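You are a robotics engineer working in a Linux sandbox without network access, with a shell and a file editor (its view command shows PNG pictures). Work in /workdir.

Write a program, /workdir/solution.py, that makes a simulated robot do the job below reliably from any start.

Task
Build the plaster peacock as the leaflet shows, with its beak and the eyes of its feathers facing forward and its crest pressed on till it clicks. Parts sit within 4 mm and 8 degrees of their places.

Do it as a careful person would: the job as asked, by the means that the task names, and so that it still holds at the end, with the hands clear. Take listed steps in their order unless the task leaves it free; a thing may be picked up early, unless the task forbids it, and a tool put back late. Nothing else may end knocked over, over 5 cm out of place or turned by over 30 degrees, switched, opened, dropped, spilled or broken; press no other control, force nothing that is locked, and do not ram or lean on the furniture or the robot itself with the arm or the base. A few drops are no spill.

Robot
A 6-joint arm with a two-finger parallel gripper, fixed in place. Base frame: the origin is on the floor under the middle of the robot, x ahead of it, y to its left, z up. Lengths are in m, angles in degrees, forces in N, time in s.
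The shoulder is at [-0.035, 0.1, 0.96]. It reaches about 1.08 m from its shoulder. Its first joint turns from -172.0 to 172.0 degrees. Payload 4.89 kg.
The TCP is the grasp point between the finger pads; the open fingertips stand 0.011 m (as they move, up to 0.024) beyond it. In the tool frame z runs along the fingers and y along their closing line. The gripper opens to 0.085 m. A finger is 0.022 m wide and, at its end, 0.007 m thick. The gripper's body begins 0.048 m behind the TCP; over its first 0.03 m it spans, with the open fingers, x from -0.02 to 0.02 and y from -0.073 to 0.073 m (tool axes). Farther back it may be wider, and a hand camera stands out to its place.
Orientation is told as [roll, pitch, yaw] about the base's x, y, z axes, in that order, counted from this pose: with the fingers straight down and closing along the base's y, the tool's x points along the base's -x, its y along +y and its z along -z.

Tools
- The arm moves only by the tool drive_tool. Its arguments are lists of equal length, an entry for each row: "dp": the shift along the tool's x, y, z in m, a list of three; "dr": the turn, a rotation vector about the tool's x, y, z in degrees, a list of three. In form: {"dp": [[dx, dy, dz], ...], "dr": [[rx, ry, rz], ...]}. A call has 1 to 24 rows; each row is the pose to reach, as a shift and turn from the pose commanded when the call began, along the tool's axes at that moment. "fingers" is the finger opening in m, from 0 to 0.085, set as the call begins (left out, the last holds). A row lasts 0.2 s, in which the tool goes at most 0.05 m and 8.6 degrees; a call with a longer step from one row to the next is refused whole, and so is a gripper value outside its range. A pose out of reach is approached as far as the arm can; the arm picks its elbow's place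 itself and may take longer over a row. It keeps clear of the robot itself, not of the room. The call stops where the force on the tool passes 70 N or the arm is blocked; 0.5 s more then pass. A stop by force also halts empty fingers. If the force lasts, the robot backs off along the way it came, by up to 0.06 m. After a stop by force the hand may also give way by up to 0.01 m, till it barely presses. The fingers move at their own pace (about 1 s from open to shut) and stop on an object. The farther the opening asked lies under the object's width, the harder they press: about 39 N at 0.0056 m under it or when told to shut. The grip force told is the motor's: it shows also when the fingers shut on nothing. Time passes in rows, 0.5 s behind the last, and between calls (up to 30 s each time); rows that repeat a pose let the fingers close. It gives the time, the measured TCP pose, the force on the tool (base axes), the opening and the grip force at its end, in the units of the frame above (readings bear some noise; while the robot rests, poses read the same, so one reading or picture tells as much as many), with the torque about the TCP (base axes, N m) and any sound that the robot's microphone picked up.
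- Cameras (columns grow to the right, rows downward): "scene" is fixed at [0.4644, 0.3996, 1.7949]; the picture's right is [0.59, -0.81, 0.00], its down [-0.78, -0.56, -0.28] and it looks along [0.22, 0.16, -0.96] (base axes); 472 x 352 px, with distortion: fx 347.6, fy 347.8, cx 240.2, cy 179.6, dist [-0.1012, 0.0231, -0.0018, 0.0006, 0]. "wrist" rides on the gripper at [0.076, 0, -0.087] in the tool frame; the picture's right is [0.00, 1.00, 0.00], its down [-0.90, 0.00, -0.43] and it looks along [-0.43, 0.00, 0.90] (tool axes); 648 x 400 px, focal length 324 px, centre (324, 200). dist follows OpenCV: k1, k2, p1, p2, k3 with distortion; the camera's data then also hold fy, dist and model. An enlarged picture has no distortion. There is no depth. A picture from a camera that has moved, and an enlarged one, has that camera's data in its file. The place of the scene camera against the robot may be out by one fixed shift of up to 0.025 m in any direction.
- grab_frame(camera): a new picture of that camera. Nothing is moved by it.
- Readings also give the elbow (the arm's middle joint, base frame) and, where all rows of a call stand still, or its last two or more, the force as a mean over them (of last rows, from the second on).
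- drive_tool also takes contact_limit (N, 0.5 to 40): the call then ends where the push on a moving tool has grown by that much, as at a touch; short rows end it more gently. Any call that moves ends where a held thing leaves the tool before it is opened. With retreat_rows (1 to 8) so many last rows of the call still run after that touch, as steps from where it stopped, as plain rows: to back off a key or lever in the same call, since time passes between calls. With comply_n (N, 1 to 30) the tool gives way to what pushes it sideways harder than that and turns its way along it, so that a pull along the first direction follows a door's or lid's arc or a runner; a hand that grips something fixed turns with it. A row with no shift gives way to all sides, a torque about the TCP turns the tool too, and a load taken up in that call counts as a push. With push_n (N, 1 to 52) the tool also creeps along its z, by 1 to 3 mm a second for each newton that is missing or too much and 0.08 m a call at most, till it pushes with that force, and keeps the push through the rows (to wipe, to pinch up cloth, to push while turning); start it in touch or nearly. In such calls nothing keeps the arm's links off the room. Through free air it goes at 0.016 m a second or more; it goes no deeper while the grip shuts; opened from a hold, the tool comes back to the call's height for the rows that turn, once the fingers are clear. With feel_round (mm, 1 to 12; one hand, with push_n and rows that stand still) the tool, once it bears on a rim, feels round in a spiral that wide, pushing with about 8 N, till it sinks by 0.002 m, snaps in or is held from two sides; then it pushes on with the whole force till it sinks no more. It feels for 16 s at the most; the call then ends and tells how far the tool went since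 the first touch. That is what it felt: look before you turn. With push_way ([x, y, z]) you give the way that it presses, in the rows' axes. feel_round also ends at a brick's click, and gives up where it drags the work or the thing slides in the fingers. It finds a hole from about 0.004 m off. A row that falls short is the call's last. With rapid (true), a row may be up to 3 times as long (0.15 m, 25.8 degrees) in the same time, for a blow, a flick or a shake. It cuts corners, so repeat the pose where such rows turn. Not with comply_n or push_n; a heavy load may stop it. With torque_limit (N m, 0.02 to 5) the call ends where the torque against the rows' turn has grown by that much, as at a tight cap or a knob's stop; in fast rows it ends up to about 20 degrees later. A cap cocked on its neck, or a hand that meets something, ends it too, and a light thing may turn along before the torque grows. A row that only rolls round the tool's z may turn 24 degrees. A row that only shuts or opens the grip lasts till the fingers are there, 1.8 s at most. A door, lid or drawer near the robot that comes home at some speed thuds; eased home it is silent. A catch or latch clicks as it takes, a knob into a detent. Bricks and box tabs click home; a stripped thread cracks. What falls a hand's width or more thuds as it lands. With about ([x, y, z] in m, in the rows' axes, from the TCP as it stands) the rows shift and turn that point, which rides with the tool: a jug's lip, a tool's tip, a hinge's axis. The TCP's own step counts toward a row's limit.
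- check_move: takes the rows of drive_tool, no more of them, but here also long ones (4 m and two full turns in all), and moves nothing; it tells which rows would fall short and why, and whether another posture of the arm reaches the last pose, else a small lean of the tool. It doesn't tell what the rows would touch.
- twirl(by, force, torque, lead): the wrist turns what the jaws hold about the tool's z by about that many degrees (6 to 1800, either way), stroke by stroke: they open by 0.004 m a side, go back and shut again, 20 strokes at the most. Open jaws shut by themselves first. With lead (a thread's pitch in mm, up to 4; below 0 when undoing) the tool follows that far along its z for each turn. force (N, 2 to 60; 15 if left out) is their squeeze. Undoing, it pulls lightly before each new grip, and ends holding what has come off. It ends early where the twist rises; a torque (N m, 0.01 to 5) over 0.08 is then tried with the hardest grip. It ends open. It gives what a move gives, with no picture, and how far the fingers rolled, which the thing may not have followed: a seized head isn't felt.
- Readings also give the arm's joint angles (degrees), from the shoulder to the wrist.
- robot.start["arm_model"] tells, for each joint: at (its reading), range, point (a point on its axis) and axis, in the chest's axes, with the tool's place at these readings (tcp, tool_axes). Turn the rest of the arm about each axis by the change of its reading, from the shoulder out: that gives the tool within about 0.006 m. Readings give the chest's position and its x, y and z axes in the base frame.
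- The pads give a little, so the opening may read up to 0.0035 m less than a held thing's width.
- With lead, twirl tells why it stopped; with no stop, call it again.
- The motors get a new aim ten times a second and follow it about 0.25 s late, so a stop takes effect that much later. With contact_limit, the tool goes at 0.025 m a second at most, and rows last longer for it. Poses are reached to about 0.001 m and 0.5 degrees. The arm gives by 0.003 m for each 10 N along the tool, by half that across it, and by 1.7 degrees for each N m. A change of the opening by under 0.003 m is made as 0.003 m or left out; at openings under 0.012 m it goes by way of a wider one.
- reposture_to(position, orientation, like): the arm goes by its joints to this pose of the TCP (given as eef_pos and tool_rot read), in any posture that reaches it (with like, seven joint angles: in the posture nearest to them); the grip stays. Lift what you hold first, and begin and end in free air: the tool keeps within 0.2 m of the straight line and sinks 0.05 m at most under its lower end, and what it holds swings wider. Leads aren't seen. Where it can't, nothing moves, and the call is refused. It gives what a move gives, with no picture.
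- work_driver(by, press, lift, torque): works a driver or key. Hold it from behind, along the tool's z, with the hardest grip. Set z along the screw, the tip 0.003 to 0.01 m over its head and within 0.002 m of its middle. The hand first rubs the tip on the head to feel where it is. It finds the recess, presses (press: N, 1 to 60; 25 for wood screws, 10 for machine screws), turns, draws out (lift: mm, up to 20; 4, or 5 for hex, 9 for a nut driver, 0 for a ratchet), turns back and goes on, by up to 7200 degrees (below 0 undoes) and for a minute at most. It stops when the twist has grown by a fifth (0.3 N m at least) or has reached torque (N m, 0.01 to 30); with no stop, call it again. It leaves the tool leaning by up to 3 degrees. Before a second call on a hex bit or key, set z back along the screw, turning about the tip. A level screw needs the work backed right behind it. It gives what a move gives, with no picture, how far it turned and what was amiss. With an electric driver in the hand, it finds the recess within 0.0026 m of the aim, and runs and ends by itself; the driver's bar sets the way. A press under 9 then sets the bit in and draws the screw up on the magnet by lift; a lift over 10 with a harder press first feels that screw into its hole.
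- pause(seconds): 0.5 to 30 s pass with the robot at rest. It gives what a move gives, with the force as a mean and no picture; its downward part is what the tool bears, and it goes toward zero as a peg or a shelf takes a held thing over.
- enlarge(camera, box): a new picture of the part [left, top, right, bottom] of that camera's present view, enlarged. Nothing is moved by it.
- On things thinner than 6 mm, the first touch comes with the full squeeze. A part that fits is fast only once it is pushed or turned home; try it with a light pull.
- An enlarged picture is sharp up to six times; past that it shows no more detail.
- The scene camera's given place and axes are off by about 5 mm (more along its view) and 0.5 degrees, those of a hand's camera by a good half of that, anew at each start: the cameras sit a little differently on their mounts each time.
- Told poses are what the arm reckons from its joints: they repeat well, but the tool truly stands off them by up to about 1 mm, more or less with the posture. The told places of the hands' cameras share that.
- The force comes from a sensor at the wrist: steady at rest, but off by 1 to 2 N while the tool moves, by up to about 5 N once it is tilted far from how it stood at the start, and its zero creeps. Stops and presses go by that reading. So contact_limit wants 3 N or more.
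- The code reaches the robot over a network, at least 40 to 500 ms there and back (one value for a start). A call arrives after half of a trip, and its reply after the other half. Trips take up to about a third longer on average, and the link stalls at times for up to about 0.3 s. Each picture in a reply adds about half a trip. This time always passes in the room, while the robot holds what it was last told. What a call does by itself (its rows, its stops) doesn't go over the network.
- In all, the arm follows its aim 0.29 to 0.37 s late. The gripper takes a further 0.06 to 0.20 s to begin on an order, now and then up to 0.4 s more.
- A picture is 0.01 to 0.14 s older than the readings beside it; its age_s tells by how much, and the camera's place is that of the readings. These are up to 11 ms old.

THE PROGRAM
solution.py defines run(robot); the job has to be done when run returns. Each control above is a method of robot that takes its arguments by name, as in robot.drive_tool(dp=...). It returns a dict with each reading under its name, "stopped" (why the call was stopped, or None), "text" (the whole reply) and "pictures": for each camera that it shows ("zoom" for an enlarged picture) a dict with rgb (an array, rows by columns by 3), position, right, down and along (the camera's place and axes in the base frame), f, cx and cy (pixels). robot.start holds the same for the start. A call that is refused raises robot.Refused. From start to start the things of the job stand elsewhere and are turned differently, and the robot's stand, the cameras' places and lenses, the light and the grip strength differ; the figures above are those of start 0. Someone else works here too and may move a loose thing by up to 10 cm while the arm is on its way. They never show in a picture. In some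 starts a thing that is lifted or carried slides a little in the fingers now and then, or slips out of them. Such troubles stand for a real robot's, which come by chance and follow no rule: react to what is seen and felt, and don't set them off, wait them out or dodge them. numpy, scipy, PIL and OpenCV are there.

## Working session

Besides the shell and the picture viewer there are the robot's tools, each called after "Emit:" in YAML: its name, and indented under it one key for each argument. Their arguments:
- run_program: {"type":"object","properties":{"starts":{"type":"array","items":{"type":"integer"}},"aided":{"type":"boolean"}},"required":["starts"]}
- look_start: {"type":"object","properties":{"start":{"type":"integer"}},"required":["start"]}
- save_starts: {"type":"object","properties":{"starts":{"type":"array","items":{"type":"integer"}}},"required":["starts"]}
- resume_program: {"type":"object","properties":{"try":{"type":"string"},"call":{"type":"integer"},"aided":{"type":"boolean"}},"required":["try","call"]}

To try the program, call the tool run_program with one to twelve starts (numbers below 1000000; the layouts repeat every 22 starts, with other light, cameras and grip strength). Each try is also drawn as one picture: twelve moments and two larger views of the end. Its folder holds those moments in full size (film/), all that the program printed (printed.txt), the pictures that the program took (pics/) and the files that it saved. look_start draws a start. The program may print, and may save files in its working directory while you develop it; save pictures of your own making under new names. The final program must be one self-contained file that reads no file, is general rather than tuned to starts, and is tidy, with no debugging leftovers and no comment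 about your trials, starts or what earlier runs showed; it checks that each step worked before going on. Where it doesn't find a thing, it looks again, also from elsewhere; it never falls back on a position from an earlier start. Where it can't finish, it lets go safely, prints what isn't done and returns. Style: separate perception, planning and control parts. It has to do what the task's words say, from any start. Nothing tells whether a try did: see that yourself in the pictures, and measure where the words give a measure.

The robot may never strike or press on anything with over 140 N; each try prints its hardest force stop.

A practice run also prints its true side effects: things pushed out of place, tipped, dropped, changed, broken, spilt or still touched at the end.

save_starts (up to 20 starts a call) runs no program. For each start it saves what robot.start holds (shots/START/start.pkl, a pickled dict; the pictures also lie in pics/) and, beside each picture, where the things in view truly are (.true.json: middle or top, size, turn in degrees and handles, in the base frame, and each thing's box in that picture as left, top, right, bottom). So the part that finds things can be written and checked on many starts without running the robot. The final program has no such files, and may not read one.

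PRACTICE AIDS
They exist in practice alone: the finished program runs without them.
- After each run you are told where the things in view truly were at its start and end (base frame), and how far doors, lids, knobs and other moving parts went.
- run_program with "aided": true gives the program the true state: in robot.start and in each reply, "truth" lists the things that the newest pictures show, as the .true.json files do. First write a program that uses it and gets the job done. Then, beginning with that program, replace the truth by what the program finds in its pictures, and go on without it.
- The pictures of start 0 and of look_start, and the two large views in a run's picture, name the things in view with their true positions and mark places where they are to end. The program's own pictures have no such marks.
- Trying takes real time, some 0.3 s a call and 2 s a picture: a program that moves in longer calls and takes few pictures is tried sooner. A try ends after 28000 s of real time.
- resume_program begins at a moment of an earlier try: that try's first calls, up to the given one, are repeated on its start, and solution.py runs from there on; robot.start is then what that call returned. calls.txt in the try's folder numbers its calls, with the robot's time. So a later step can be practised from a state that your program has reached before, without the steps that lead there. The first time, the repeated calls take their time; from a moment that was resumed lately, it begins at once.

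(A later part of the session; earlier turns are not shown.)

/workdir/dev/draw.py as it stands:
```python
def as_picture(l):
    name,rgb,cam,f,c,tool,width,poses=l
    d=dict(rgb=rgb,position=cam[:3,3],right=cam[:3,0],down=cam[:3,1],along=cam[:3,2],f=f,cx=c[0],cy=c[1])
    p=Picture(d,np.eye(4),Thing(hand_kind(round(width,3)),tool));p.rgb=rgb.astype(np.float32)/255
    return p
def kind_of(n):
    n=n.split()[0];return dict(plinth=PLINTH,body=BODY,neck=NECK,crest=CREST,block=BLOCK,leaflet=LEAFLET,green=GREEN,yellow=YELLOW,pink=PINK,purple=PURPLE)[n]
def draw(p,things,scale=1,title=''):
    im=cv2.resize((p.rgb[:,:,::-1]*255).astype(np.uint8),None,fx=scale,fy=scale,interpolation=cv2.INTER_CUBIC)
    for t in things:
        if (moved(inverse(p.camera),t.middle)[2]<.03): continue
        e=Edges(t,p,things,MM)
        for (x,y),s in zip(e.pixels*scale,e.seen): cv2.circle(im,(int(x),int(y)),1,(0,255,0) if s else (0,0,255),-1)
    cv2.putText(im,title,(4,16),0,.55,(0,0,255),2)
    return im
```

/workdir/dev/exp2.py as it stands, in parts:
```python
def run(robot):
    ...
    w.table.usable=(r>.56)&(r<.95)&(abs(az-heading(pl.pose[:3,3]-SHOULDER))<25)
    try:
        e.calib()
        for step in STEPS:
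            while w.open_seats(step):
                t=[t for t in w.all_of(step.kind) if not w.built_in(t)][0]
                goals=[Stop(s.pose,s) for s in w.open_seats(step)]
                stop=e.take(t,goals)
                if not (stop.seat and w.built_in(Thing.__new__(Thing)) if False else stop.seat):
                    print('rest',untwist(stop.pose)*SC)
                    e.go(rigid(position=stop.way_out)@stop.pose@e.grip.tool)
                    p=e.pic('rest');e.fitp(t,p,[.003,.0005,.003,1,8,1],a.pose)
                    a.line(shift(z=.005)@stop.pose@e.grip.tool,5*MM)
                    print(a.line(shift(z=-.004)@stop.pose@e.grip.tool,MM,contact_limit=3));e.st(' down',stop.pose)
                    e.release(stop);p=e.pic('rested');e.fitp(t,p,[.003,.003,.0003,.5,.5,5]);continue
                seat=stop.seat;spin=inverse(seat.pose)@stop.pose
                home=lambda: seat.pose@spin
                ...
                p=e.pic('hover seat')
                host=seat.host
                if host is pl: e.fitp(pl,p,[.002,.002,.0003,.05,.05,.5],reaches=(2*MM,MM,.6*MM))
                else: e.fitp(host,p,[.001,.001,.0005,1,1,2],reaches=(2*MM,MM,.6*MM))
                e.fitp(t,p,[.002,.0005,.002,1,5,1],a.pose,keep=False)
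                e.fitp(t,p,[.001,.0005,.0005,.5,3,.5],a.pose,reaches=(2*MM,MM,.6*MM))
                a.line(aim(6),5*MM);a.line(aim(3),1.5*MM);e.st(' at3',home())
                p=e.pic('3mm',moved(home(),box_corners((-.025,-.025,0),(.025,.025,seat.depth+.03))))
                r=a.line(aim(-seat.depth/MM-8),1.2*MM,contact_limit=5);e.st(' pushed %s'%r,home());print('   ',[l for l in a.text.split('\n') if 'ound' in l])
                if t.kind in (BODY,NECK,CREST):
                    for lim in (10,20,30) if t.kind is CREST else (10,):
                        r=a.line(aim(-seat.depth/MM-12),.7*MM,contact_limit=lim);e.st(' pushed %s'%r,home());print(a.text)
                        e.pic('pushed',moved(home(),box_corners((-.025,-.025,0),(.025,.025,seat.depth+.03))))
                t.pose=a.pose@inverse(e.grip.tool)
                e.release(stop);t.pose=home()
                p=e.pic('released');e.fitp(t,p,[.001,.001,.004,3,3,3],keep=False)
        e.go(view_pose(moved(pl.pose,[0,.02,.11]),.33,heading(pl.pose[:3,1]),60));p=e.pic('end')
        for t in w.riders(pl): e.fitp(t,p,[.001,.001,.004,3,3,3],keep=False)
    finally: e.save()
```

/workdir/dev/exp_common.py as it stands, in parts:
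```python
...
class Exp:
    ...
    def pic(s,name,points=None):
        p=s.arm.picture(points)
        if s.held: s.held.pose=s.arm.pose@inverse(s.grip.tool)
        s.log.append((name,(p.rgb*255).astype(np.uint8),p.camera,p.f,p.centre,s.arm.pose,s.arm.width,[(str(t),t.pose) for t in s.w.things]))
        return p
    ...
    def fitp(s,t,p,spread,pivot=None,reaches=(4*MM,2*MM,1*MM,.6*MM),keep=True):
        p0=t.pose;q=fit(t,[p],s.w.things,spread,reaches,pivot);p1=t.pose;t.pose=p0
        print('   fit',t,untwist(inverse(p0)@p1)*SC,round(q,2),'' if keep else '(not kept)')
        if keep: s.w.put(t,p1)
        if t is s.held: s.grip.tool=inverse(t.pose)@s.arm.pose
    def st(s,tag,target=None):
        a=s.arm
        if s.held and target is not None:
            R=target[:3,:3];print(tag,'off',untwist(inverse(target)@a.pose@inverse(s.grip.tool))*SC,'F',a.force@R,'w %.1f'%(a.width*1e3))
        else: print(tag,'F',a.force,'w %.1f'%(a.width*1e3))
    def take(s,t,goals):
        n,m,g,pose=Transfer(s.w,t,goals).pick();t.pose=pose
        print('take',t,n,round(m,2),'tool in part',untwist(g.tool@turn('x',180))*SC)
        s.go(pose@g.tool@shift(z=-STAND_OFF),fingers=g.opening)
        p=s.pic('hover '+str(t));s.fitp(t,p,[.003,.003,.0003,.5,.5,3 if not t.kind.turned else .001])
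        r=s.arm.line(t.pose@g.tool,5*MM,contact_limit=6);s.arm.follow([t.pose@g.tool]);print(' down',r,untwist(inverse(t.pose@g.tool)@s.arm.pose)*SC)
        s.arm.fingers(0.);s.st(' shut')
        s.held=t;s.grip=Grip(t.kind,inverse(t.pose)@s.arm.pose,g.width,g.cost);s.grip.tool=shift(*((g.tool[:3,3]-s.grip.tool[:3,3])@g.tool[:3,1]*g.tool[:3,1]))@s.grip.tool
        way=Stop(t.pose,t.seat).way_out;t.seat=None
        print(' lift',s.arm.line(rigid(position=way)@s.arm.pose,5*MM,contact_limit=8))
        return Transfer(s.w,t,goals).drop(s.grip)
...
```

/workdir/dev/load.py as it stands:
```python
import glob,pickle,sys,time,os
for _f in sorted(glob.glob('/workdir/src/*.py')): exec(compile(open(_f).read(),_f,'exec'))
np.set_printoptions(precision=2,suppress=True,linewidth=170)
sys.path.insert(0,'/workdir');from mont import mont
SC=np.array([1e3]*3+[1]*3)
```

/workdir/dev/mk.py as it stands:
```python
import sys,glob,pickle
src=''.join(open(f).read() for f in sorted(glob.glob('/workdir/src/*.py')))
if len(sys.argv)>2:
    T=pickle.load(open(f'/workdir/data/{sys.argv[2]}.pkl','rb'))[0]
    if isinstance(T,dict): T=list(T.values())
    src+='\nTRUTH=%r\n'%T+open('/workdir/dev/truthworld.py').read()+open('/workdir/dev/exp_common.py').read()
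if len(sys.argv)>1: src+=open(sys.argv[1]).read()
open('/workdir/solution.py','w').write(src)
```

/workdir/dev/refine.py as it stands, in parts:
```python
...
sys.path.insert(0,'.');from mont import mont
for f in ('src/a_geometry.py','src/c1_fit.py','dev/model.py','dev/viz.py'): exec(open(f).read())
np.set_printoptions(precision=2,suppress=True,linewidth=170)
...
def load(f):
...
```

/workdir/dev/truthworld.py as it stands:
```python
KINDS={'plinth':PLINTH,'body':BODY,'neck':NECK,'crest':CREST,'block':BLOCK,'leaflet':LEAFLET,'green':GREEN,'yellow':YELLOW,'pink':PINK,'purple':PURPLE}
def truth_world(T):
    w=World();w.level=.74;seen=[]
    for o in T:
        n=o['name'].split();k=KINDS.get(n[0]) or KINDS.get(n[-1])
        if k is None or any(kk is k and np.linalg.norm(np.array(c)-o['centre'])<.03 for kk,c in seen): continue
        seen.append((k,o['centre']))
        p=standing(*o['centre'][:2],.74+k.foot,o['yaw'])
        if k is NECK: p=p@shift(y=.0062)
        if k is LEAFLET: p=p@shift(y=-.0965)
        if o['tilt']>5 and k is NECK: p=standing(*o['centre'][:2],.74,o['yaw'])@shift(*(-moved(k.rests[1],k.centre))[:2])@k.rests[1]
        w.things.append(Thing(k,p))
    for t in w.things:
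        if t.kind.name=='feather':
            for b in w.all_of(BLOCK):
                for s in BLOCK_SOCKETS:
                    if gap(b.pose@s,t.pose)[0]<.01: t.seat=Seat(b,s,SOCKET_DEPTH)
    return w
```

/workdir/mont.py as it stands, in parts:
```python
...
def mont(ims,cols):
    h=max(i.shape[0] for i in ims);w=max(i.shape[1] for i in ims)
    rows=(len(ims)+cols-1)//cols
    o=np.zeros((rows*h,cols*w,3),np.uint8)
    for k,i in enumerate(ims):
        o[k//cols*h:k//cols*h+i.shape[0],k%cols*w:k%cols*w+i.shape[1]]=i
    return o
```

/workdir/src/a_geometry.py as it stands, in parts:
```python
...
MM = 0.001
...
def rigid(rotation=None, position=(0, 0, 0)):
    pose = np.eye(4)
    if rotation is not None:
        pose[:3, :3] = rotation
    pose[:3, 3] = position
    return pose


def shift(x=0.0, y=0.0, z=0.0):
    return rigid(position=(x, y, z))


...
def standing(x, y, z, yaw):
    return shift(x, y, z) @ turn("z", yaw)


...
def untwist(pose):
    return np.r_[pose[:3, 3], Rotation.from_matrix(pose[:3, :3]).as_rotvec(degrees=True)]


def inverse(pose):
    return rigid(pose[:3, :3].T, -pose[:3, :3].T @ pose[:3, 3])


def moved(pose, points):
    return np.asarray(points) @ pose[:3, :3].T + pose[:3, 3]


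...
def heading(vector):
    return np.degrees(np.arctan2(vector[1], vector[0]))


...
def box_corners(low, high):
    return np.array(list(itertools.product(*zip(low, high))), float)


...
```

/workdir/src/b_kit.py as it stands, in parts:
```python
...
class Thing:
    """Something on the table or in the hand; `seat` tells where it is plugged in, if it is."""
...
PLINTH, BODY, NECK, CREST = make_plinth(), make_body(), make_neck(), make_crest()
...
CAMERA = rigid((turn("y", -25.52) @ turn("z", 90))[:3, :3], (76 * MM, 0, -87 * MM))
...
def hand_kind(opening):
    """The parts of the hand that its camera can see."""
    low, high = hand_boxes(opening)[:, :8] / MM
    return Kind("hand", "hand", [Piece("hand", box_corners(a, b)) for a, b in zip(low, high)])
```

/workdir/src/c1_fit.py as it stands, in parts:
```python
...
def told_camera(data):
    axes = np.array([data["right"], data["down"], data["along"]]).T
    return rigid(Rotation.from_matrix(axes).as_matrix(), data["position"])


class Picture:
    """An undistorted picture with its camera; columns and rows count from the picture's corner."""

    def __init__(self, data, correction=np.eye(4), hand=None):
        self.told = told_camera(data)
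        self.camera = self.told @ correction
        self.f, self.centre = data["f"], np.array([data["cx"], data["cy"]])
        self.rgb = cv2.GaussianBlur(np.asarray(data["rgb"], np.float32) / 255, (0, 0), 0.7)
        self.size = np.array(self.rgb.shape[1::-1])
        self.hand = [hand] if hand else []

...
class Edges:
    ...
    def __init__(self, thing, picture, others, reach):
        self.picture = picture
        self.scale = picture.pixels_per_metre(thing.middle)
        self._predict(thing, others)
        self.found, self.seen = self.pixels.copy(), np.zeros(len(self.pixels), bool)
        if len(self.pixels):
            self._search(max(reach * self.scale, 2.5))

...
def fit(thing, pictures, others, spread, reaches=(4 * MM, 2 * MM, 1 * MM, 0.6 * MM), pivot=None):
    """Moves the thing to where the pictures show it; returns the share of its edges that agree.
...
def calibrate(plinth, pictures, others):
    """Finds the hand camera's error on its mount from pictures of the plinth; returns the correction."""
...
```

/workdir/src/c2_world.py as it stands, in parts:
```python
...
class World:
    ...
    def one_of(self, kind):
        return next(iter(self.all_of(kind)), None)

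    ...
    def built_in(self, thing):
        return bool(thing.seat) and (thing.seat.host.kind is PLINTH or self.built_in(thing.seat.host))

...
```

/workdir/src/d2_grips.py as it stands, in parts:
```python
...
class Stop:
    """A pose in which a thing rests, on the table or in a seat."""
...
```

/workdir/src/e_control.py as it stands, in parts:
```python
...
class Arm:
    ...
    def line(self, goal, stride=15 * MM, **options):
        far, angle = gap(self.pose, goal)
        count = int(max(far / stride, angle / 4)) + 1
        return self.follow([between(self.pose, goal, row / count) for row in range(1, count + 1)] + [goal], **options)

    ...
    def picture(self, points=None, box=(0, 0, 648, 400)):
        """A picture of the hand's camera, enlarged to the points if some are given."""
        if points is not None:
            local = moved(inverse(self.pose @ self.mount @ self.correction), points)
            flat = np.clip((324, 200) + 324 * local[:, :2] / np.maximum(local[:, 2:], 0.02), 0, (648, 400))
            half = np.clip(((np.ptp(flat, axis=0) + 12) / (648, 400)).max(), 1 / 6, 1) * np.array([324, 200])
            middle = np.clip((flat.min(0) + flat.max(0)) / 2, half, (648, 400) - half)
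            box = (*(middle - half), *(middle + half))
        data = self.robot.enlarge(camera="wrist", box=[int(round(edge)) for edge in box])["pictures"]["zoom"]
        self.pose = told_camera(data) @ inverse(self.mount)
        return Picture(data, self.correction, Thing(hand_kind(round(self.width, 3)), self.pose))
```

```bash
cd /workdir; cat > dev/t6.py <<'E'
exec(open('/workdir/dev/load.py').read());exec(open('/workdir/dev/truthworld.py').read())
def pose(e,r): return rigid(Rotation.from_euler("xyz", r, degrees=True).as_matrix() * (-1, 1, -1), e)
for s in (0,2,5,7,8,11,13,14,16,17,19,21):
    T,log=pickle.load(open(f'data/{s}.pkl','rb'));out=[]
    for mode in (0,1):
        w=truth_world(list(T.values()) if isinstance(T,dict) else T);pl=w.one_of(PLINTH);p0=pl.pose
        pics=[]
        for n,e,r,d in log:
            if n!='plinth': continue
            p=Picture(d,np.eye(4),Thing(hand_kind(.085),pose(e,r)))
            if mode: p.told=p.camera=pose(e,r)@CAMERA
            pics.append(p)
        c=calibrate(pl,pics,w.things)
        errs=[]
        for p in pics:
            q=pl.pose;fit(pl,[p],w.things,[.003,.003,.0001,.01,.01,.5],(2*MM,MM,.6*MM),q@shift(0,.042,.07));errs.append(moved(pl.pose,[0,.042,.07])-moved(q,[0,.042,.07]));pl.pose=q
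        out.append('rms %.2f z %.1f'%(np.sqrt(np.mean(np.square(errs)))*1e3*1.22,pl.pose[2,3]*1e3)+str((pl.pose[:2,3]-p0[:2,3])*1e3))
    print(s,len(pics),out)
E
python dev/t6.py
```

```text
0 5 ['rms 0.13 z 739.6[0.78 1.01]', 'rms 0.07 z 740.0[-0.01  0.22]']
2 5 ['rms 0.04 z 740.7[-0.65  0.12]', 'rms 0.06 z 741.5[ 1.   -0.27]']
5 5 ['rms 0.12 z 739.6[0.94 0.45]', 'rms 0.07 z 739.6[-0.04  0.47]']
7 5 ['rms 0.25 z 741.3[ 0.8  -0.25]', 'rms 0.08 z 740.6[-0.11  0.3 ]']
8 5 ['rms 0.13 z 740.5[0.28 0.79]', 'rms 0.19 z 740.5[0.55 0.32]']
11 5 ['rms 0.06 z 739.8[-0.41  1.11]', 'rms 0.12 z 740.2[-0.13  0.63]']
13 5 ['rms 0.07 z 739.3[-1.19  0.11]', 'rms 0.19 z 739.5[-0.8 -0.5]']
14 5 ['rms 0.05 z 739.7[-1.1   1.12]', 'rms 0.12 z 740.0[0.2  0.64]']
16 5 ['rms 0.16 z 739.5[ 0.04 -0.71]', 'rms 0.09 z 739.9[-0.9   0.26]']
17 5 ['rms 0.05 z 739.5[ 0.38 -0.4 ]', 'rms 0.05 z 739.4[-0.25  0.96]']
19 5 ['rms 0.17 z 738.5[-1.26 -1.05]', 'rms 0.13 z 739.0[-1.09 -0.39]']
21 5 ['rms 0.05 z 739.1[-1.74 -1.12]', 'rms 0.07 z 739.9[-0.53 -0.21]']
```

```bash
cd /workdir; python - <<'E'
import re
s=open('src/e_control.py').read()
s=s.replace("""        self.pose = told_camera(data) @ inverse(self.mount)
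        return Picture(data, self.correction, Thing(hand_kind(round(self.width, 3)), self.pose))""","""        hand = Thing(hand_kind(round(self.width, 3)), self.pose)
        return Picture(data, self.pose @ self.mount, self.correction, hand)""")
open('src/e_control.py','w').write(s)
s=open('src/c1_fit.py').read()
s=s.replace("""    def __init__(self, data, correction=np.eye(4), hand=None):
        self.told = told_camera(data)
        self.camera = self.told @ correction""","""    def __init__(self, data, told, correction=np.eye(4), hand=None):
        self.told, self.camera = told, told @ correction""")
open('src/c1_fit.py','w').write(s)
s=open('dev/draw.py').read()
s=s.replace("Picture(d,np.eye(4),","Picture(d,cam,np.eye(4),")
open('dev/draw.py','w').write(s)
s=open('dev/exp_common.py').read()
s=s.replace("s.fitp(t,p,[.003,.003,.0003,.5,.5,3 if not t.kind.turned else .001])","s.fitp(t,p,[.001,.003,.0003,.5,.5,3 if not t.kind.turned else .001] if t.pose[2,2]>.9 else [.003,.003,.0003,.5,.5,5],standing(*t.middle,heading(t.pose[:,0])))")
s=s.replace("        way=Stop(","        p=s.pic('gripped');s.fitp(t,p,[.002,.0005,.0003,.5,.5,.5],reaches=(3*MM,2*MM,MM,.6*MM))\n        way=Stop(")
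open('dev/exp_common.py','w').write(s)
s=open('dev/exp2.py').read()
s=s.replace("""                if t.kind in (BODY,NECK,CREST):
""","""                for dx,dy in ((0,0),(1.2,0),(-1.2,0),(0,1.2),(0,-1.2),(2.4,0),(-2.4,0)):
                    z=untwist(inverse(home())@a.pose@inverse(e.grip.tool))[2]
                    if z<seat.depth*.5 or t.kind is CREST: break
                    a.line(aim(3,dx,dy),1.5*MM);e.pic('retry',moved(home(),box_corners((-.025,-.025,0),(.025,.025,seat.depth+.03))))
                    r=a.line(aim(-seat.depth/MM-8,dx,dy),1.2*MM,contact_limit=5);e.st(' again %s %s %s'%(dx,dy,bool(r)),home())
                if t.kind in (BODY,NECK,CREST):
""").replace("' pushed %s'%r","' pushed %s'%bool(r)").replace("if not (stop.seat and w.built_in(Thing.__new__(Thing)) if False else stop.seat):","if not stop.seat:").replace("print(a.text)","print([l for l in a.text.split('\\n') if not l.startswith(('clock','eef','tool','joint','elbow','chest'))])")
open('dev/exp2.py','w').write(s)
E
python dev/mk.py dev/exp2.py 8
```

```text
(no output)
```

Emit:
run_program:
  starts: [8]

```text
start 8: the program crashed; ended at 374 s after 210 calls; force stops 0; side effects: pk feather6 broken; picture: runs/012_start8/film.png
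truly, at the start (base frame, m): peacock plinth middle [0.569, 0.575, 0.788], turned -54.0 degrees; peacock body middle [0.467, 0.478, 0.761], turned -139.0 degrees; peacock neck middle [0.801, 0.482, 0.749], turned 149.0 degrees; green tail feather middle [0.39, 0.739, 0.81], turned -50.0 degrees; yellow tail feather middle [0.788, 0.374, 0.81], turned -38.0 degrees; pink tail feather middle [0.312, 0.83, 0.81], turned -50.0 degrees; purple tail feather middle [0.836, 0.337, 0.81], turned -38.0 degrees; pink tail feather middle [0.741, 0.411, 0.81], turned -38.0 degrees; yellow tail feather middle [0.429, 0.693, 0.81], turned -50.0 degrees; green tail feather middle [0.351, 0.784, 0.81], turned -50.0 degrees; peacock crest middle [0.741, 0.266, 0.749], turned -104.0 degrees; drying block middle [0.765, 0.392, 0.755], turned -38.0 degrees; drying block middle [0.37, 0.761, 0.755], turned -50.0 degrees
truly, at the end (base frame, m): peacock plinth middle [0.57, 0.575, 0.788], turned -54.0 degrees; peacock body middle [0.56, 0.567, 0.784], turned -54.0 degrees; peacock neck middle [0.801, 0.482, 0.749], turned 149.0 degrees; green tail feather middle [0.553, 0.669, 0.821], turned -54.0 degrees; yellow tail feather middle [0.642, 0.547, 0.848], turned -54.0 degrees; pink tail feather middle [0.582, 0.628, 0.866], turned -54.0 degrees; purple tail feather middle [0.603, 0.599, 0.872], turned -54.0 degrees; pink tail feather middle [0.625, 0.571, 0.866], turned -54.0 degrees; yellow tail feather middle [0.566, 0.652, 0.848], turned -54.0 degrees; green tail feather middle [9.051, -0.636, -59.94], turned -50.0 degrees; peacock crest middle [0.741, 0.266, 0.749], turned -104.0 degrees; drying block middle [0.37, 0.761, 0.755], turned -50.0 degrees; drying block middle [0.765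, 0.392, 0.755], turned -38.0 degrees; leaflet middle [0.83, 0.664, 0.873], turned -48.0 degrees
 -0.16  1.89 -0.04  0.35 -0.31] 0.91 (not kept)
   fit purple feather [ 0.05 -0.16  0.16 -0.09 -0.27  0.02] 0.95 
 at3 off [ 0.78  0.72 23.    0.03 -0.01  0.07] F [-0.68  0.25 -0.2 ] w 8.2
 pushed True off [-0.39 -0.35 -0.5   0.13 -0.01  0.07] F [-0.06  0.42  0.6 ] w 8.2
    []
   fit purple feather [-0.13  0.3  -4.63  0.32  1.08  0.47] 0.96 (not kept)
take body 0 5.26 tool in part [  0.    -3.42  31.4   15.69  15.69 -89.  ]
   fit body [ 0.08 -2.61  0.96  0.2  -0.52  1.2 ] 1.0 
 down None [-0.55  0.3  -0.21  0.23  0.09 -0.29]
 shut F [ 0.18  1.83 -1.14] w 49.6
   fit body [-0.07  0.02 -0.15 -0.01 -0.08  0.02] 0.88 
 lift None
   fit plinth [ 0.56  2.67  0.2  -0.   -0.   -0.03] 0.2 
   fit body [ 0.21  4.74  2.89 -2.91 -0.74 -0.19] 0.85 (not kept)
   fit body [ 0.3   4.34  2.97 -3.13 -0.76  0.31] 0.84 
 at3 off [-0.37 -0.53 12.16  0.18  0.02  0.1 ] F [ 1.81 -0.58 -1.6 ] w 49.6
 pushed True off [-0.29 -0.58 11.96  0.18  0.02  0.1 ] F [ 1.89 -0.64 -1.5 ] w 49.6
    []
 again 0 0 True off [ 0.2   0.42 11.56  0.18  0.02  0.1 ] F [ 1.74 -0.16 -1.4 ] w 49.6
 again 1.2 0 True off [ 1.85  0.14 11.27 -0.42 -0.16 -0.28] F [ 1.52 -0.13 -1.5 ] w 49.6
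 again -1.2 0 True off [-0.99 -0.56 11.58  0.29  0.11  0.24] F [ 2.42 -0.42 -1.9 ] w 49.6
 again 0 1.2 True off [ 0.18  1.17 11.21 -0.12 -0.25 -0.22] F [ 2.05 -1.26 -1.4 ] w 49.6
 again 0 -1.2 True off [-0.41 -0.63 11.44  0.09  0.21  0.28] F [ 1.93 -0.92 -0.9 ] w 49.6
 again 2.4 0 True off [ 2.45 -0.07 11.35  0.09  0.21 -0.22] F [ 1.95 -1.06 -1.6 ] w 49.6
 again -2.4 0 True off [-2.57  0.36 11.   -0.22 -0.25  0.28] F [ 2.09 -0.54 -1.6 ] w 49.6
 pushed True off [-1.74  0.35 10.84  0.08 -0.16  0.32] F [ 1.57 -0.91 -0.7 ] w 49.6
['force: [0.2, -1.8, -0.7]', 'ft_torque: [0.26, 0.01, 0.08]', 'gripper_width: 0.0496', 'finger_force: 38.2', "stopped in row 10: the force on the tool changed by as much as was asked; the commanded pose now lies on the row's line, as far along as the tool got"]
   fit body [ 0.6  -2.31 -1.72  1.37 -0.61  0.83] 0.99 (not kept)
Traceback (most recent call last):
  File "solution.py", line 1264, in run
    stop=e.take(t,goals)
  File "solution.py", line 1239, in take
    n,m,g,pose=Transfer(s.w,t,goals).pick();t.pose=pose
    ^^^^^^^^^^
TypeError: cannot unpack non-iterable NoneType object
```

```bash
cd /workdir; cat runs/012_start8/printed.txt | cut -c1-330
```

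```text
cal [-0.38  3.73 -8.92  0.   -0.08 -0.3 ] [569.23 575.11 740.77]
take green feather 0 4.64 tool in part [ 0.   -0.33 94.   -0.   30.    0.  ]
   fit green feather [ 0.05 -0.65 -0.13  0.08  0.04  0.54] 0.97 
 down None [ 0.01  0.04  0.62  0.15 -0.06  0.07]
 shut F [-0.21 -2.    1.96] w 8.2
   fit green feather [ 1.61 -0.19 -0.01  0.25  0.18  0.25] 0.6 
 lift None
   fit plinth [ 1.41  0.29 -0.22 -0.01 -0.    0.13] 0.92 
   fit green feather [-1.95 -0.65  0.63 -0.35  1.29  0.12] 0.88 (not kept)
   fit green feather [-2.19 -0.65  0.35 -0.37  1.01  0.13] 0.87 
 at3 off [ 0.1   0.74 23.06  0.28  0.12 -0.09] F [-3.07  1.86  0.52] w 8.2
 pushed True off [ 0.08  0.   -3.04  0.11 -0.17  0.11] F [-2.97  1.58 -0.05] w 8.2
    []
   fit green feather [ 0.08  0.11 -1.8   0.16 -1.37 -0.14] 0.99 (not kept)
take green feather 1 5.8 tool in part [   0.     -0.33   94.     -0.      0.   -180.  ]
   fit green feather [-0.68  0.08 -0.1  -0.04 -0.14  0.48] 0.91 
 down None [ 0.4   0.64 -1.02  0.16 -0.16 -0.02]
 shut F [-0.41 -0.01  0.22] w 9.5
   fit green feather [ 0.52  0.3  -0.01 -0.6   0.18 -0.28] 0.21 
 lift None
   fit block [-0.74  0.64  0.05  0.15 -0.06 -0.05] 0.88 
   fit green feather [-1.46 -8.95  1.74 -4.7   1.24  2.72] 0.19 (not kept)
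   fit green feather [-1.39 -0.93 -0.08  0.71  1.16  0.47] 0.2 
 at3 off [-0.46 -0.23 22.79 -0.08  0.17  0.02] F [ 0.33 -0.25 -0.2 ] w 9.5
 pushed False off [ 0.57  0.28 -7.4   0.32 -0.14  0.02] F [-0.64  0.01 -0.5 ] w 9.5
    []
   fit green feather [-0.41  1.91 -1.95 -0.37  1.92  1.45] 0.16 (not kept)
take green feather 0 5.26 tool in part [   0.     -0.33   94.     46.59    0.   -173.87]
   fit green feather [-1.8   2.93 -0.11  0.21  0.2  -1.82] 0.12 
 down None [ 0.06  0.23 -0.02  0.27  0.35  0.28]
 shut F [ 0.74  1.95 -1.54] w 0.0
   fit green feather [-3.63 -0.67 -0.    0.25 -0.12  0.07] 0.18 
 lift None
   fit plinth [-1.8 -0.1 -0.  -0.  -0.  -0.3] 1.0 
   fit green feather [0. 0. 0. 0. 0. 0.] 0.0 (not kept)
   fit green feather [0. 0. 0. 0. 0. 0.] 0.0 
 at3 off [ 0.17  0.44 22.7   0.11  0.23 -0.1 ] F [-0.45 -0.89  2.23] w 0.0
 pushed False off [ 0.08  0.98 -7.65  0.11  0.23 -0.2 ] F [-0.88 -1.01  2.67] w 0.0
    []
   fit green feather [ 0.  0.  0.  0.  0. -0.] 0.0 (not kept)
take yellow feather 0 5.57 tool in part [   0.     -0.33   94.     -0.      0.   -180.  ]
   fit yellow feather [ 1.34  0.48 -0.11  0.05  0.17  1.07] 0.98 
 down None [-0.16  0.68 -0.05 -0.3   0.4  -0.08]
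 shut F [-0.18 -0.72  0.46] w 8.2
   fit yellow feather [-0.58 -0.35  0.25 -0.17 -0.39  0.08] 0.91 
 lift None
   fit plinth [ 0.3   0.21 -0.13 -0.    0.01  0.06] 0.85 
   fit yellow feather [0.02 0.39 0.36 0.23 0.11 0.08] 0.91 (not kept)
   fit yellow feather [ 0.22  0.35  0.17  0.21 -0.08  0.08] 0.91 
 at3 off [ 0.31  0.03 24.81 -0.23 -0.28  0.18] F [ 0.83 -2.35  6.57] w 8.2
 pushed True off [ 0.2   0.11 24.84 -0.13 -0.28  0.18] F [ 1.15 -1.36  3.84] w 8.2
    []
 again 0 0 True off [-2.67  0.28  1.23  0.16  0.52 -0.27] F [-2.48 -0.33  4.7 ] w 8.2
   fit yellow feather [ 0.2   0.77 -2.62  0.41  2.41 -0.42] 0.93 (not kept)
take yellow feather 0 5.24 tool in part [  4.1   -0.33 105.28  -0.    20.     0.  ]
   fit yellow feather [-0.37 -0.38  0.    0.08 -0.02  0.07] 0.94 
 down None [-1.13  0.03 -0.38 -0.29 -0.02  0.  ]
 shut F [ 0.36 -1.46  0.93] w 8.2
   fit yellow feather [ 1.18 -0.45 -0.13  0.24  0.14  0.74] 0.96 
 lift None
   fit plinth [ 1.11 -0.06 -0.22 -0.   -0.   -0.14] 0.99 
   fit yellow feather [-1.44 -0.17  0.11 -0.05  0.76  0.51] 0.99 (not kept)
   fit yellow feather [-1.45 -0.15  0.07 -0.06  0.76  0.38] 0.99 
 at3 off [-0.3  -0.82 23.27 -0.28 -0.13 -0.15] F [-1.89  0.89 -0.37] w 8.2
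 pushed True off [-0.33  0.51 -3.23  0.32  0.06 -0.17] F [-2.13  0.62  0.61] w 8.2
    []
   fit yellow feather [ 0.02  0.2  -6.17 -0.15 -5.28 -0.13] 0.95 (not kept)
take pink feather 0 5.73 tool in part [   0.     -0.33   94.     -0.      0.   -180.  ]
   fit pink feather [-0.05  0.49 -0.    0.16 -0.08  1.1 ] 0.95 
 down None [-0.35  0.6   0.27  0.25 -0.12 -0.1 ]
 shut F [-0.1   0.11 -0.16] w 8.2
   fit pink feather [-0.97 -0.56  0.35 -0.33 -0.2  -0.15] 0.78 
 lift None
   fit plinth [-0.11  0.14  0.04 -0.   -0.   -0.06] 0.98 
   fit pink feather [ 0.44 -0.1   1.4  -0.04 -0.53 -0.06] 0.84 (not kept)
   fit pink feather [ 0.74 -0.09  0.55 -0.03 -0.55 -0.07] 0.84 
 at3 off [-0.03 -0.17 23.47 -0.24  0.26 -0.28] F [-1.96  1.18 -0.67] w 8.2
 pushed True off [-0.33 -0.16 -2.71  0.09  0.26  0.09] F [-1.5   0.59 -0.31] w 8.2
    []
   fit pink feather [-0.19 -0.02 -3.34  0.04 -2.53  0.79] 0.98 (not kept)
take pink feather 0 5.74 tool in part [   0.     -0.33   94.     -0.      0.   -180.  ]
   fit pink feather [0.86 0.12 0.01 0.09 0.11 0.56] 0.95 
 down None [-0.02  0.51 -0.2  -0.06 -0.04  0.11]
 shut F [-0.73 -0.38 -0.09] w 8.2
   fit pink feather [-0.43 -0.56  0.27 -0.29 -0.21  0.38] 0.78 
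 lift None
   fit plinth [-0.85 -0.28 -0.17 -0.01  0.    0.17] 0.95 
   fit pink feather [ 0.64  0.24 -0.11  0.17 -0.43  0.04] 0.87 (not kept)
   fit pink feather [ 0.46  0.22  0.26  0.16 -0.12 -0.  ] 0.87 
 at3 off [-0.13  0.13 23.42 -0.09 -0.1   0.32] F [ 0.75 -0.61  1.34] w 8.2
 pushed True off [-0.05  0.08 -0.59 -0.02  0.1  -0.15] F [ 0.97 -0.53  2.37] w 8.2
    []
   fit pink feather [-0.69  0.64 -0.21  0.3   2.29 -0.02] 0.98 (not kept)
take purple feather 0 5.8 tool in part [   0.     -0.33   94.     -0.      0.   -180.  ]
   fit purple feather [ 0.61 -0.27 -0.14  0.01  0.1   0.51] 0.96 
 down None [-0.1   0.47 -0.12  0.16 -0.14 -0.14]
 shut F [ 0.01  0.38 -0.28] w 8.2
   fit purple feather [-1.01 -0.35  0.17 -0.18 -0.17  0.39] 0.83 
 lift None
   fit plinth [-0.2  -0.06 -0.02 -0.01 -0.   -0.06] 0.98 
   fit purple feather [-0.71 -0.16  1.89 -0.04  0.35 -0.31] 0.91 (not kept)
   fit purple feather [ 0.05 -0.16  0.16 -0.09 -0.27  0.02] 0.95 
 at3 off [ 0.78  0.72 23.    0.03 -0.01  0.07] F [-0.68  0.25 -0.2 ] w 8.2
 pushed True off [-0.39 -0.35 -0.5   0.13 -0.01  0.07] F [-0.06  0.42  0.6 ] w 8.2
    []
   fit purple feather [-0.13  0.3  -4.63  0.32  1.08  0.47] 0.96 (not kept)
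take body 0 5.26 tool in part [  0.    -3.42  31.4   15.69  15.69 -89.  ]
   fit body [ 0.08 -2.61  0.96  0.2  -0.52  1.2 ] 1.0 
 down None [-0.55  0.3  -0.21  0.23  0.09 -0.29]
 shut F [ 0.18  1.83 -1.14] w 49.6
   fit body [-0.07  0.02 -0.15 -0.01 -0.08  0.02] 0.88 
 lift None
   fit plinth [ 0.56  2.67  0.2  -0.   -0.   -0.03] 0.2 
   fit body [ 0.21  4.74  2.89 -2.91 -0.74 -0.19] 0.85 (not kept)
   fit body [ 0.3   4.34  2.97 -3.13 -0.76  0.31] 0.84 
 at3 off [-0.37 -0.53 12.16  0.18  0.02  0.1 ] F [ 1.81 -0.58 -1.6 ] w 49.6
 pushed True off [-0.29 -0.58 11.96  0.18  0.02  0.1 ] F [ 1.89 -0.64 -1.5 ] w 49.6
    []
 again 0 0 True off [ 0.2   0.42 11.56  0.18  0.02  0.1 ] F [ 1.74 -0.16 -1.4 ] w 49.6
 again 1.2 0 True off [ 1.85  0.14 11.27 -0.42 -0.16 -0.28] F [ 1.52 -0.13 -1.5 ] w 49.6
 again -1.2 0 True off [-0.99 -0.56 11.58  0.29  0.11  0.24] F [ 2.42 -0.42 -1.9 ] w 49.6
 again 0 1.2 True off [ 0.18  1.17 11.21 -0.12 -0.25 -0.22] F [ 2.05 -1.26 -1.4 ] w 49.6
 again 0 -1.2 True off [-0.41 -0.63 11.44  0.09  0.21  0.28] F [ 1.93 -0.92 -0.9 ] w 49.6
 again 2.4 0 True off [ 2.45 -0.07 11.35  0.09  0.21 -0.22] F [ 1.95 -1.06 -1.6 ] w 49.6
 again -2.4 0 True off [-2.57  0.36 11.   -0.22 -0.25  0.28] F [ 2.09 -0.54 -1.6 ] w 49.6
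 pushed True off [-1.74  0.35 10.84  0.08 -0.16  0.32] F [ 1.57 -0.91 -0.7 ] w 49.6
['force: [0.2, -1.8, -0.7]', 'ft_torque: [0.26, 0.01, 0.08]', 'gripper_width: 0.0496', 'finger_force: 38.2', "stopped in row 10: the force on the tool changed by as much as was asked; the commanded pose now lies on the row's line, as far along as the tool got"]
   fit body [ 0.6  -2.31 -1.72  1.37 -0.61  0.83] 0.99 (not kept)
Traceback (most recent call last):
  File "solution.py", line 1264, in run
    stop=e.take(t,goals)
  File "solution.py", line 1239, in take
    n,m,g,pose=Transfer(s.w,t,goals).pick();t.pose=pose
    ^^^^^^^^^^
TypeError: cannot unpack non-iterable NoneType object
```

```bash
cd /workdir; cat > dev/show.py <<'E'
exec(open('/workdir/dev/load.py').read());exec(open('/workdir/dev/draw.py').read())
log=pickle.load(open(sys.argv[1]+'/log.pkl','rb'))
print([(i,l[0]) for i,l in enumerate(log)])
idx=[int(a) for a in sys.argv[2:]]
if idx: cv2.imwrite('m0.png',mont([draw(as_picture(log[i]),[Thing(kind_of(n),p) for n,p in log[i][-1]],1,f'{i} {log[i][0]}') for i in idx],3))
E
python dev/show.py runs/012_start8 0 1 2 3 4 5 6 7 8 9 10 11; head -70 runs/012_start8/calls.txt | tail -45 | tr '\n' ';'
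```

```text
[(0, 'hover green feather'), (1, 'gripped'), (2, 'hover seat'), (3, '3mm'), (4, 'released'), (5, 'hover green feather'), (6, 'gripped'), (7, 'hover seat'), (8, '3mm'), (9, 'released'), (10, 'hover green feather'), (11, 'gripped'), (12, 'hover seat'), (13, '3mm'), (14, 'released'), (15, 'hover yellow feather'), (16, 'gripped'), (17, 'hover seat'), (18, '3mm'), (19, 'retry'), (20, 'released'), (21, 'hover yellow feather'), (22, 'gripped'), (23, 'hover seat'), (24, '3mm'), (25, 'released'), (26, 'hover pink feather'), (27, 'gripped'), (28, 'hover seat'), (29, '3mm'), (30, 'released'), (31, 'hover pink feather'), (32, 'gripped'), (33, 'hover seat'), (34, '3mm'), (35, 'released'), (36, 'hover purple feather'), (37, 'gripped'), (38, 'hover seat'), (39, '3mm'), (40, 'released'), (41, 'hover body'), (42, 'gripped'), (43, 'hover seat'), (44, '3mm'), (45, 'retry'), (46, 'retry'), (47, 'retry'), (48, 'retry'), (49, 'retry'), (50, 'retry'), (51, 'retry'), (52, 'pushed'), (53, 'released')]
26 50.4 s enlarge;27 55.6 s drive_tool;28 57.0 s drive_tool;29 58.5 s drive_tool;30 60.2 s drive_tool;31 60.4 s enlarge;32 66.0 s drive_tool;33 68.8 s drive_tool;34 70.5 s drive_tool;35 70.6 s enlarge;36 74.1 s drive_tool;37 75.0 s drive_tool;38 76.7 s drive_tool;39 76.9 s enlarge;40 79.9 s drive_tool;41 82.3 s drive_tool;42 86.6 s drive_tool;43 88.6 s drive_tool;44 88.7 s enlarge;45 90.6 s drive_tool;46 92.1 s drive_tool;47 92.3 s enlarge;48 97.5 s drive_tool;49 99.3 s drive_tool;50 101.1 s drive_tool;51 102.8 s drive_tool;52 103.0 s enlarge;53 105.5 s drive_tool;54 105.7 s enlarge;55 108.9 s drive_tool;56 109.9 s drive_tool;57 111.6 s drive_tool;58 111.8 s enlarge;59 114.8 s drive_tool;60 116.7 s drive_tool;61 120.2 s drive_tool;62 121.8 s drive_tool;63 121.9 s enlarge;64 124.0 s drive_tool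;65 125.5 s drive_tool;66 125.6 s enlarge;67 130.8 s drive_tool;68 132.6 s drive_tool;69 134.3 s drive_tool;70 136.1 s drive_tool;
```

View /workdir/m0.png

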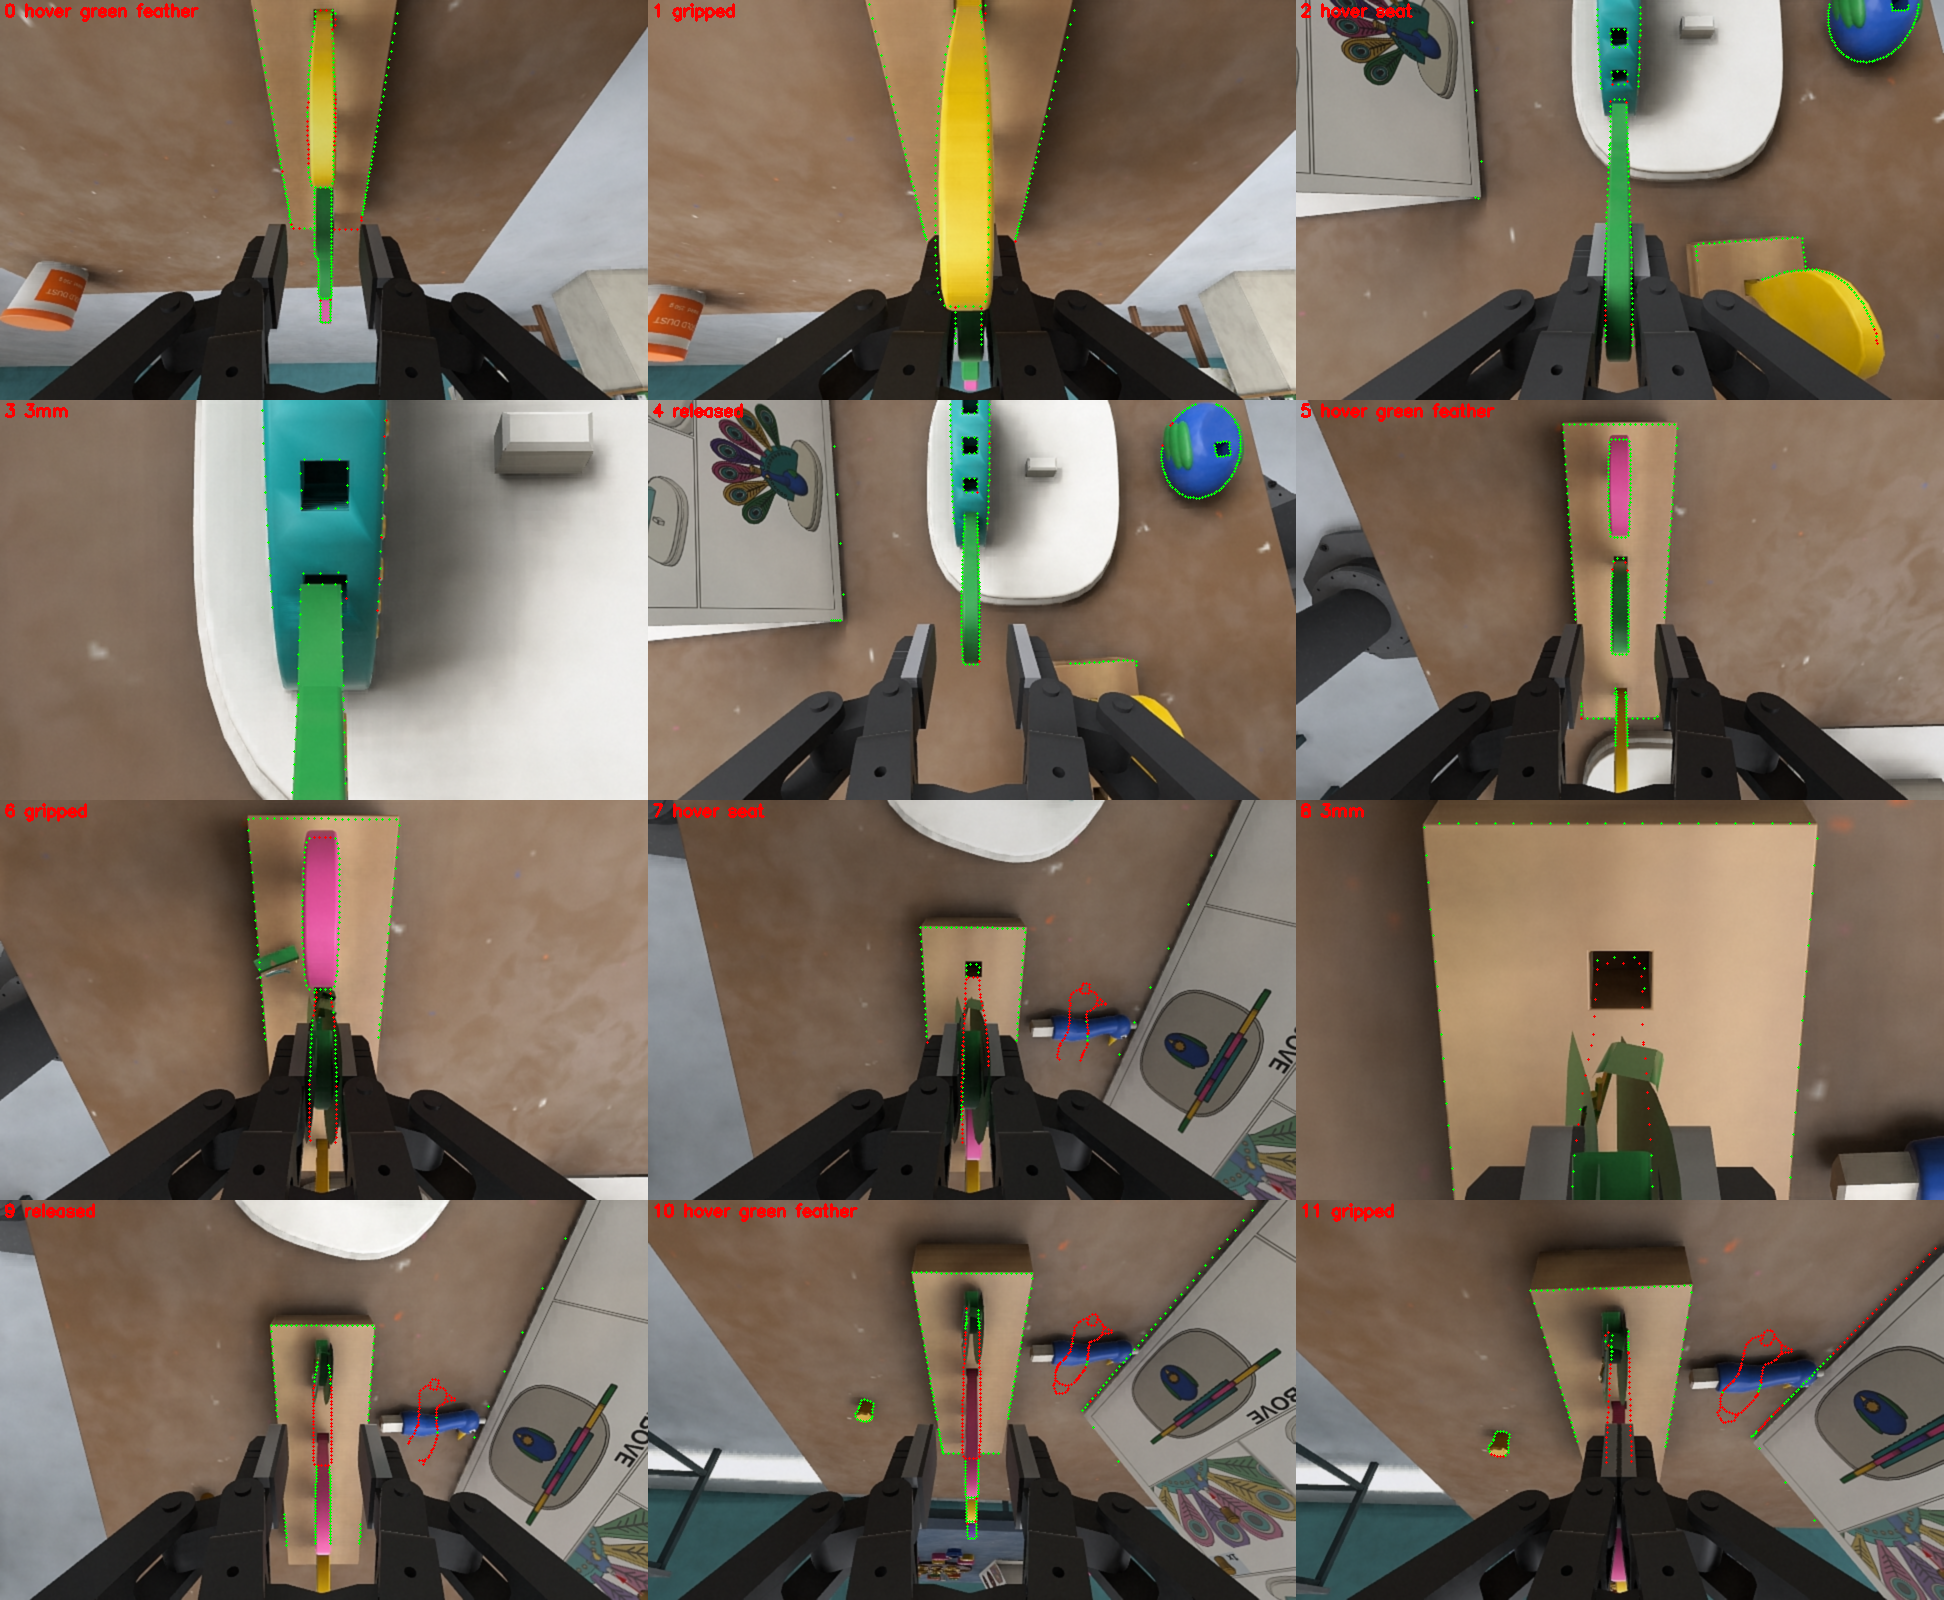

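```bash
cd /workdir; python dev/show.py runs/012_start8 17 18 19 20 41 42 43 44 53 >/dev/null
```

```text
(no output)
```

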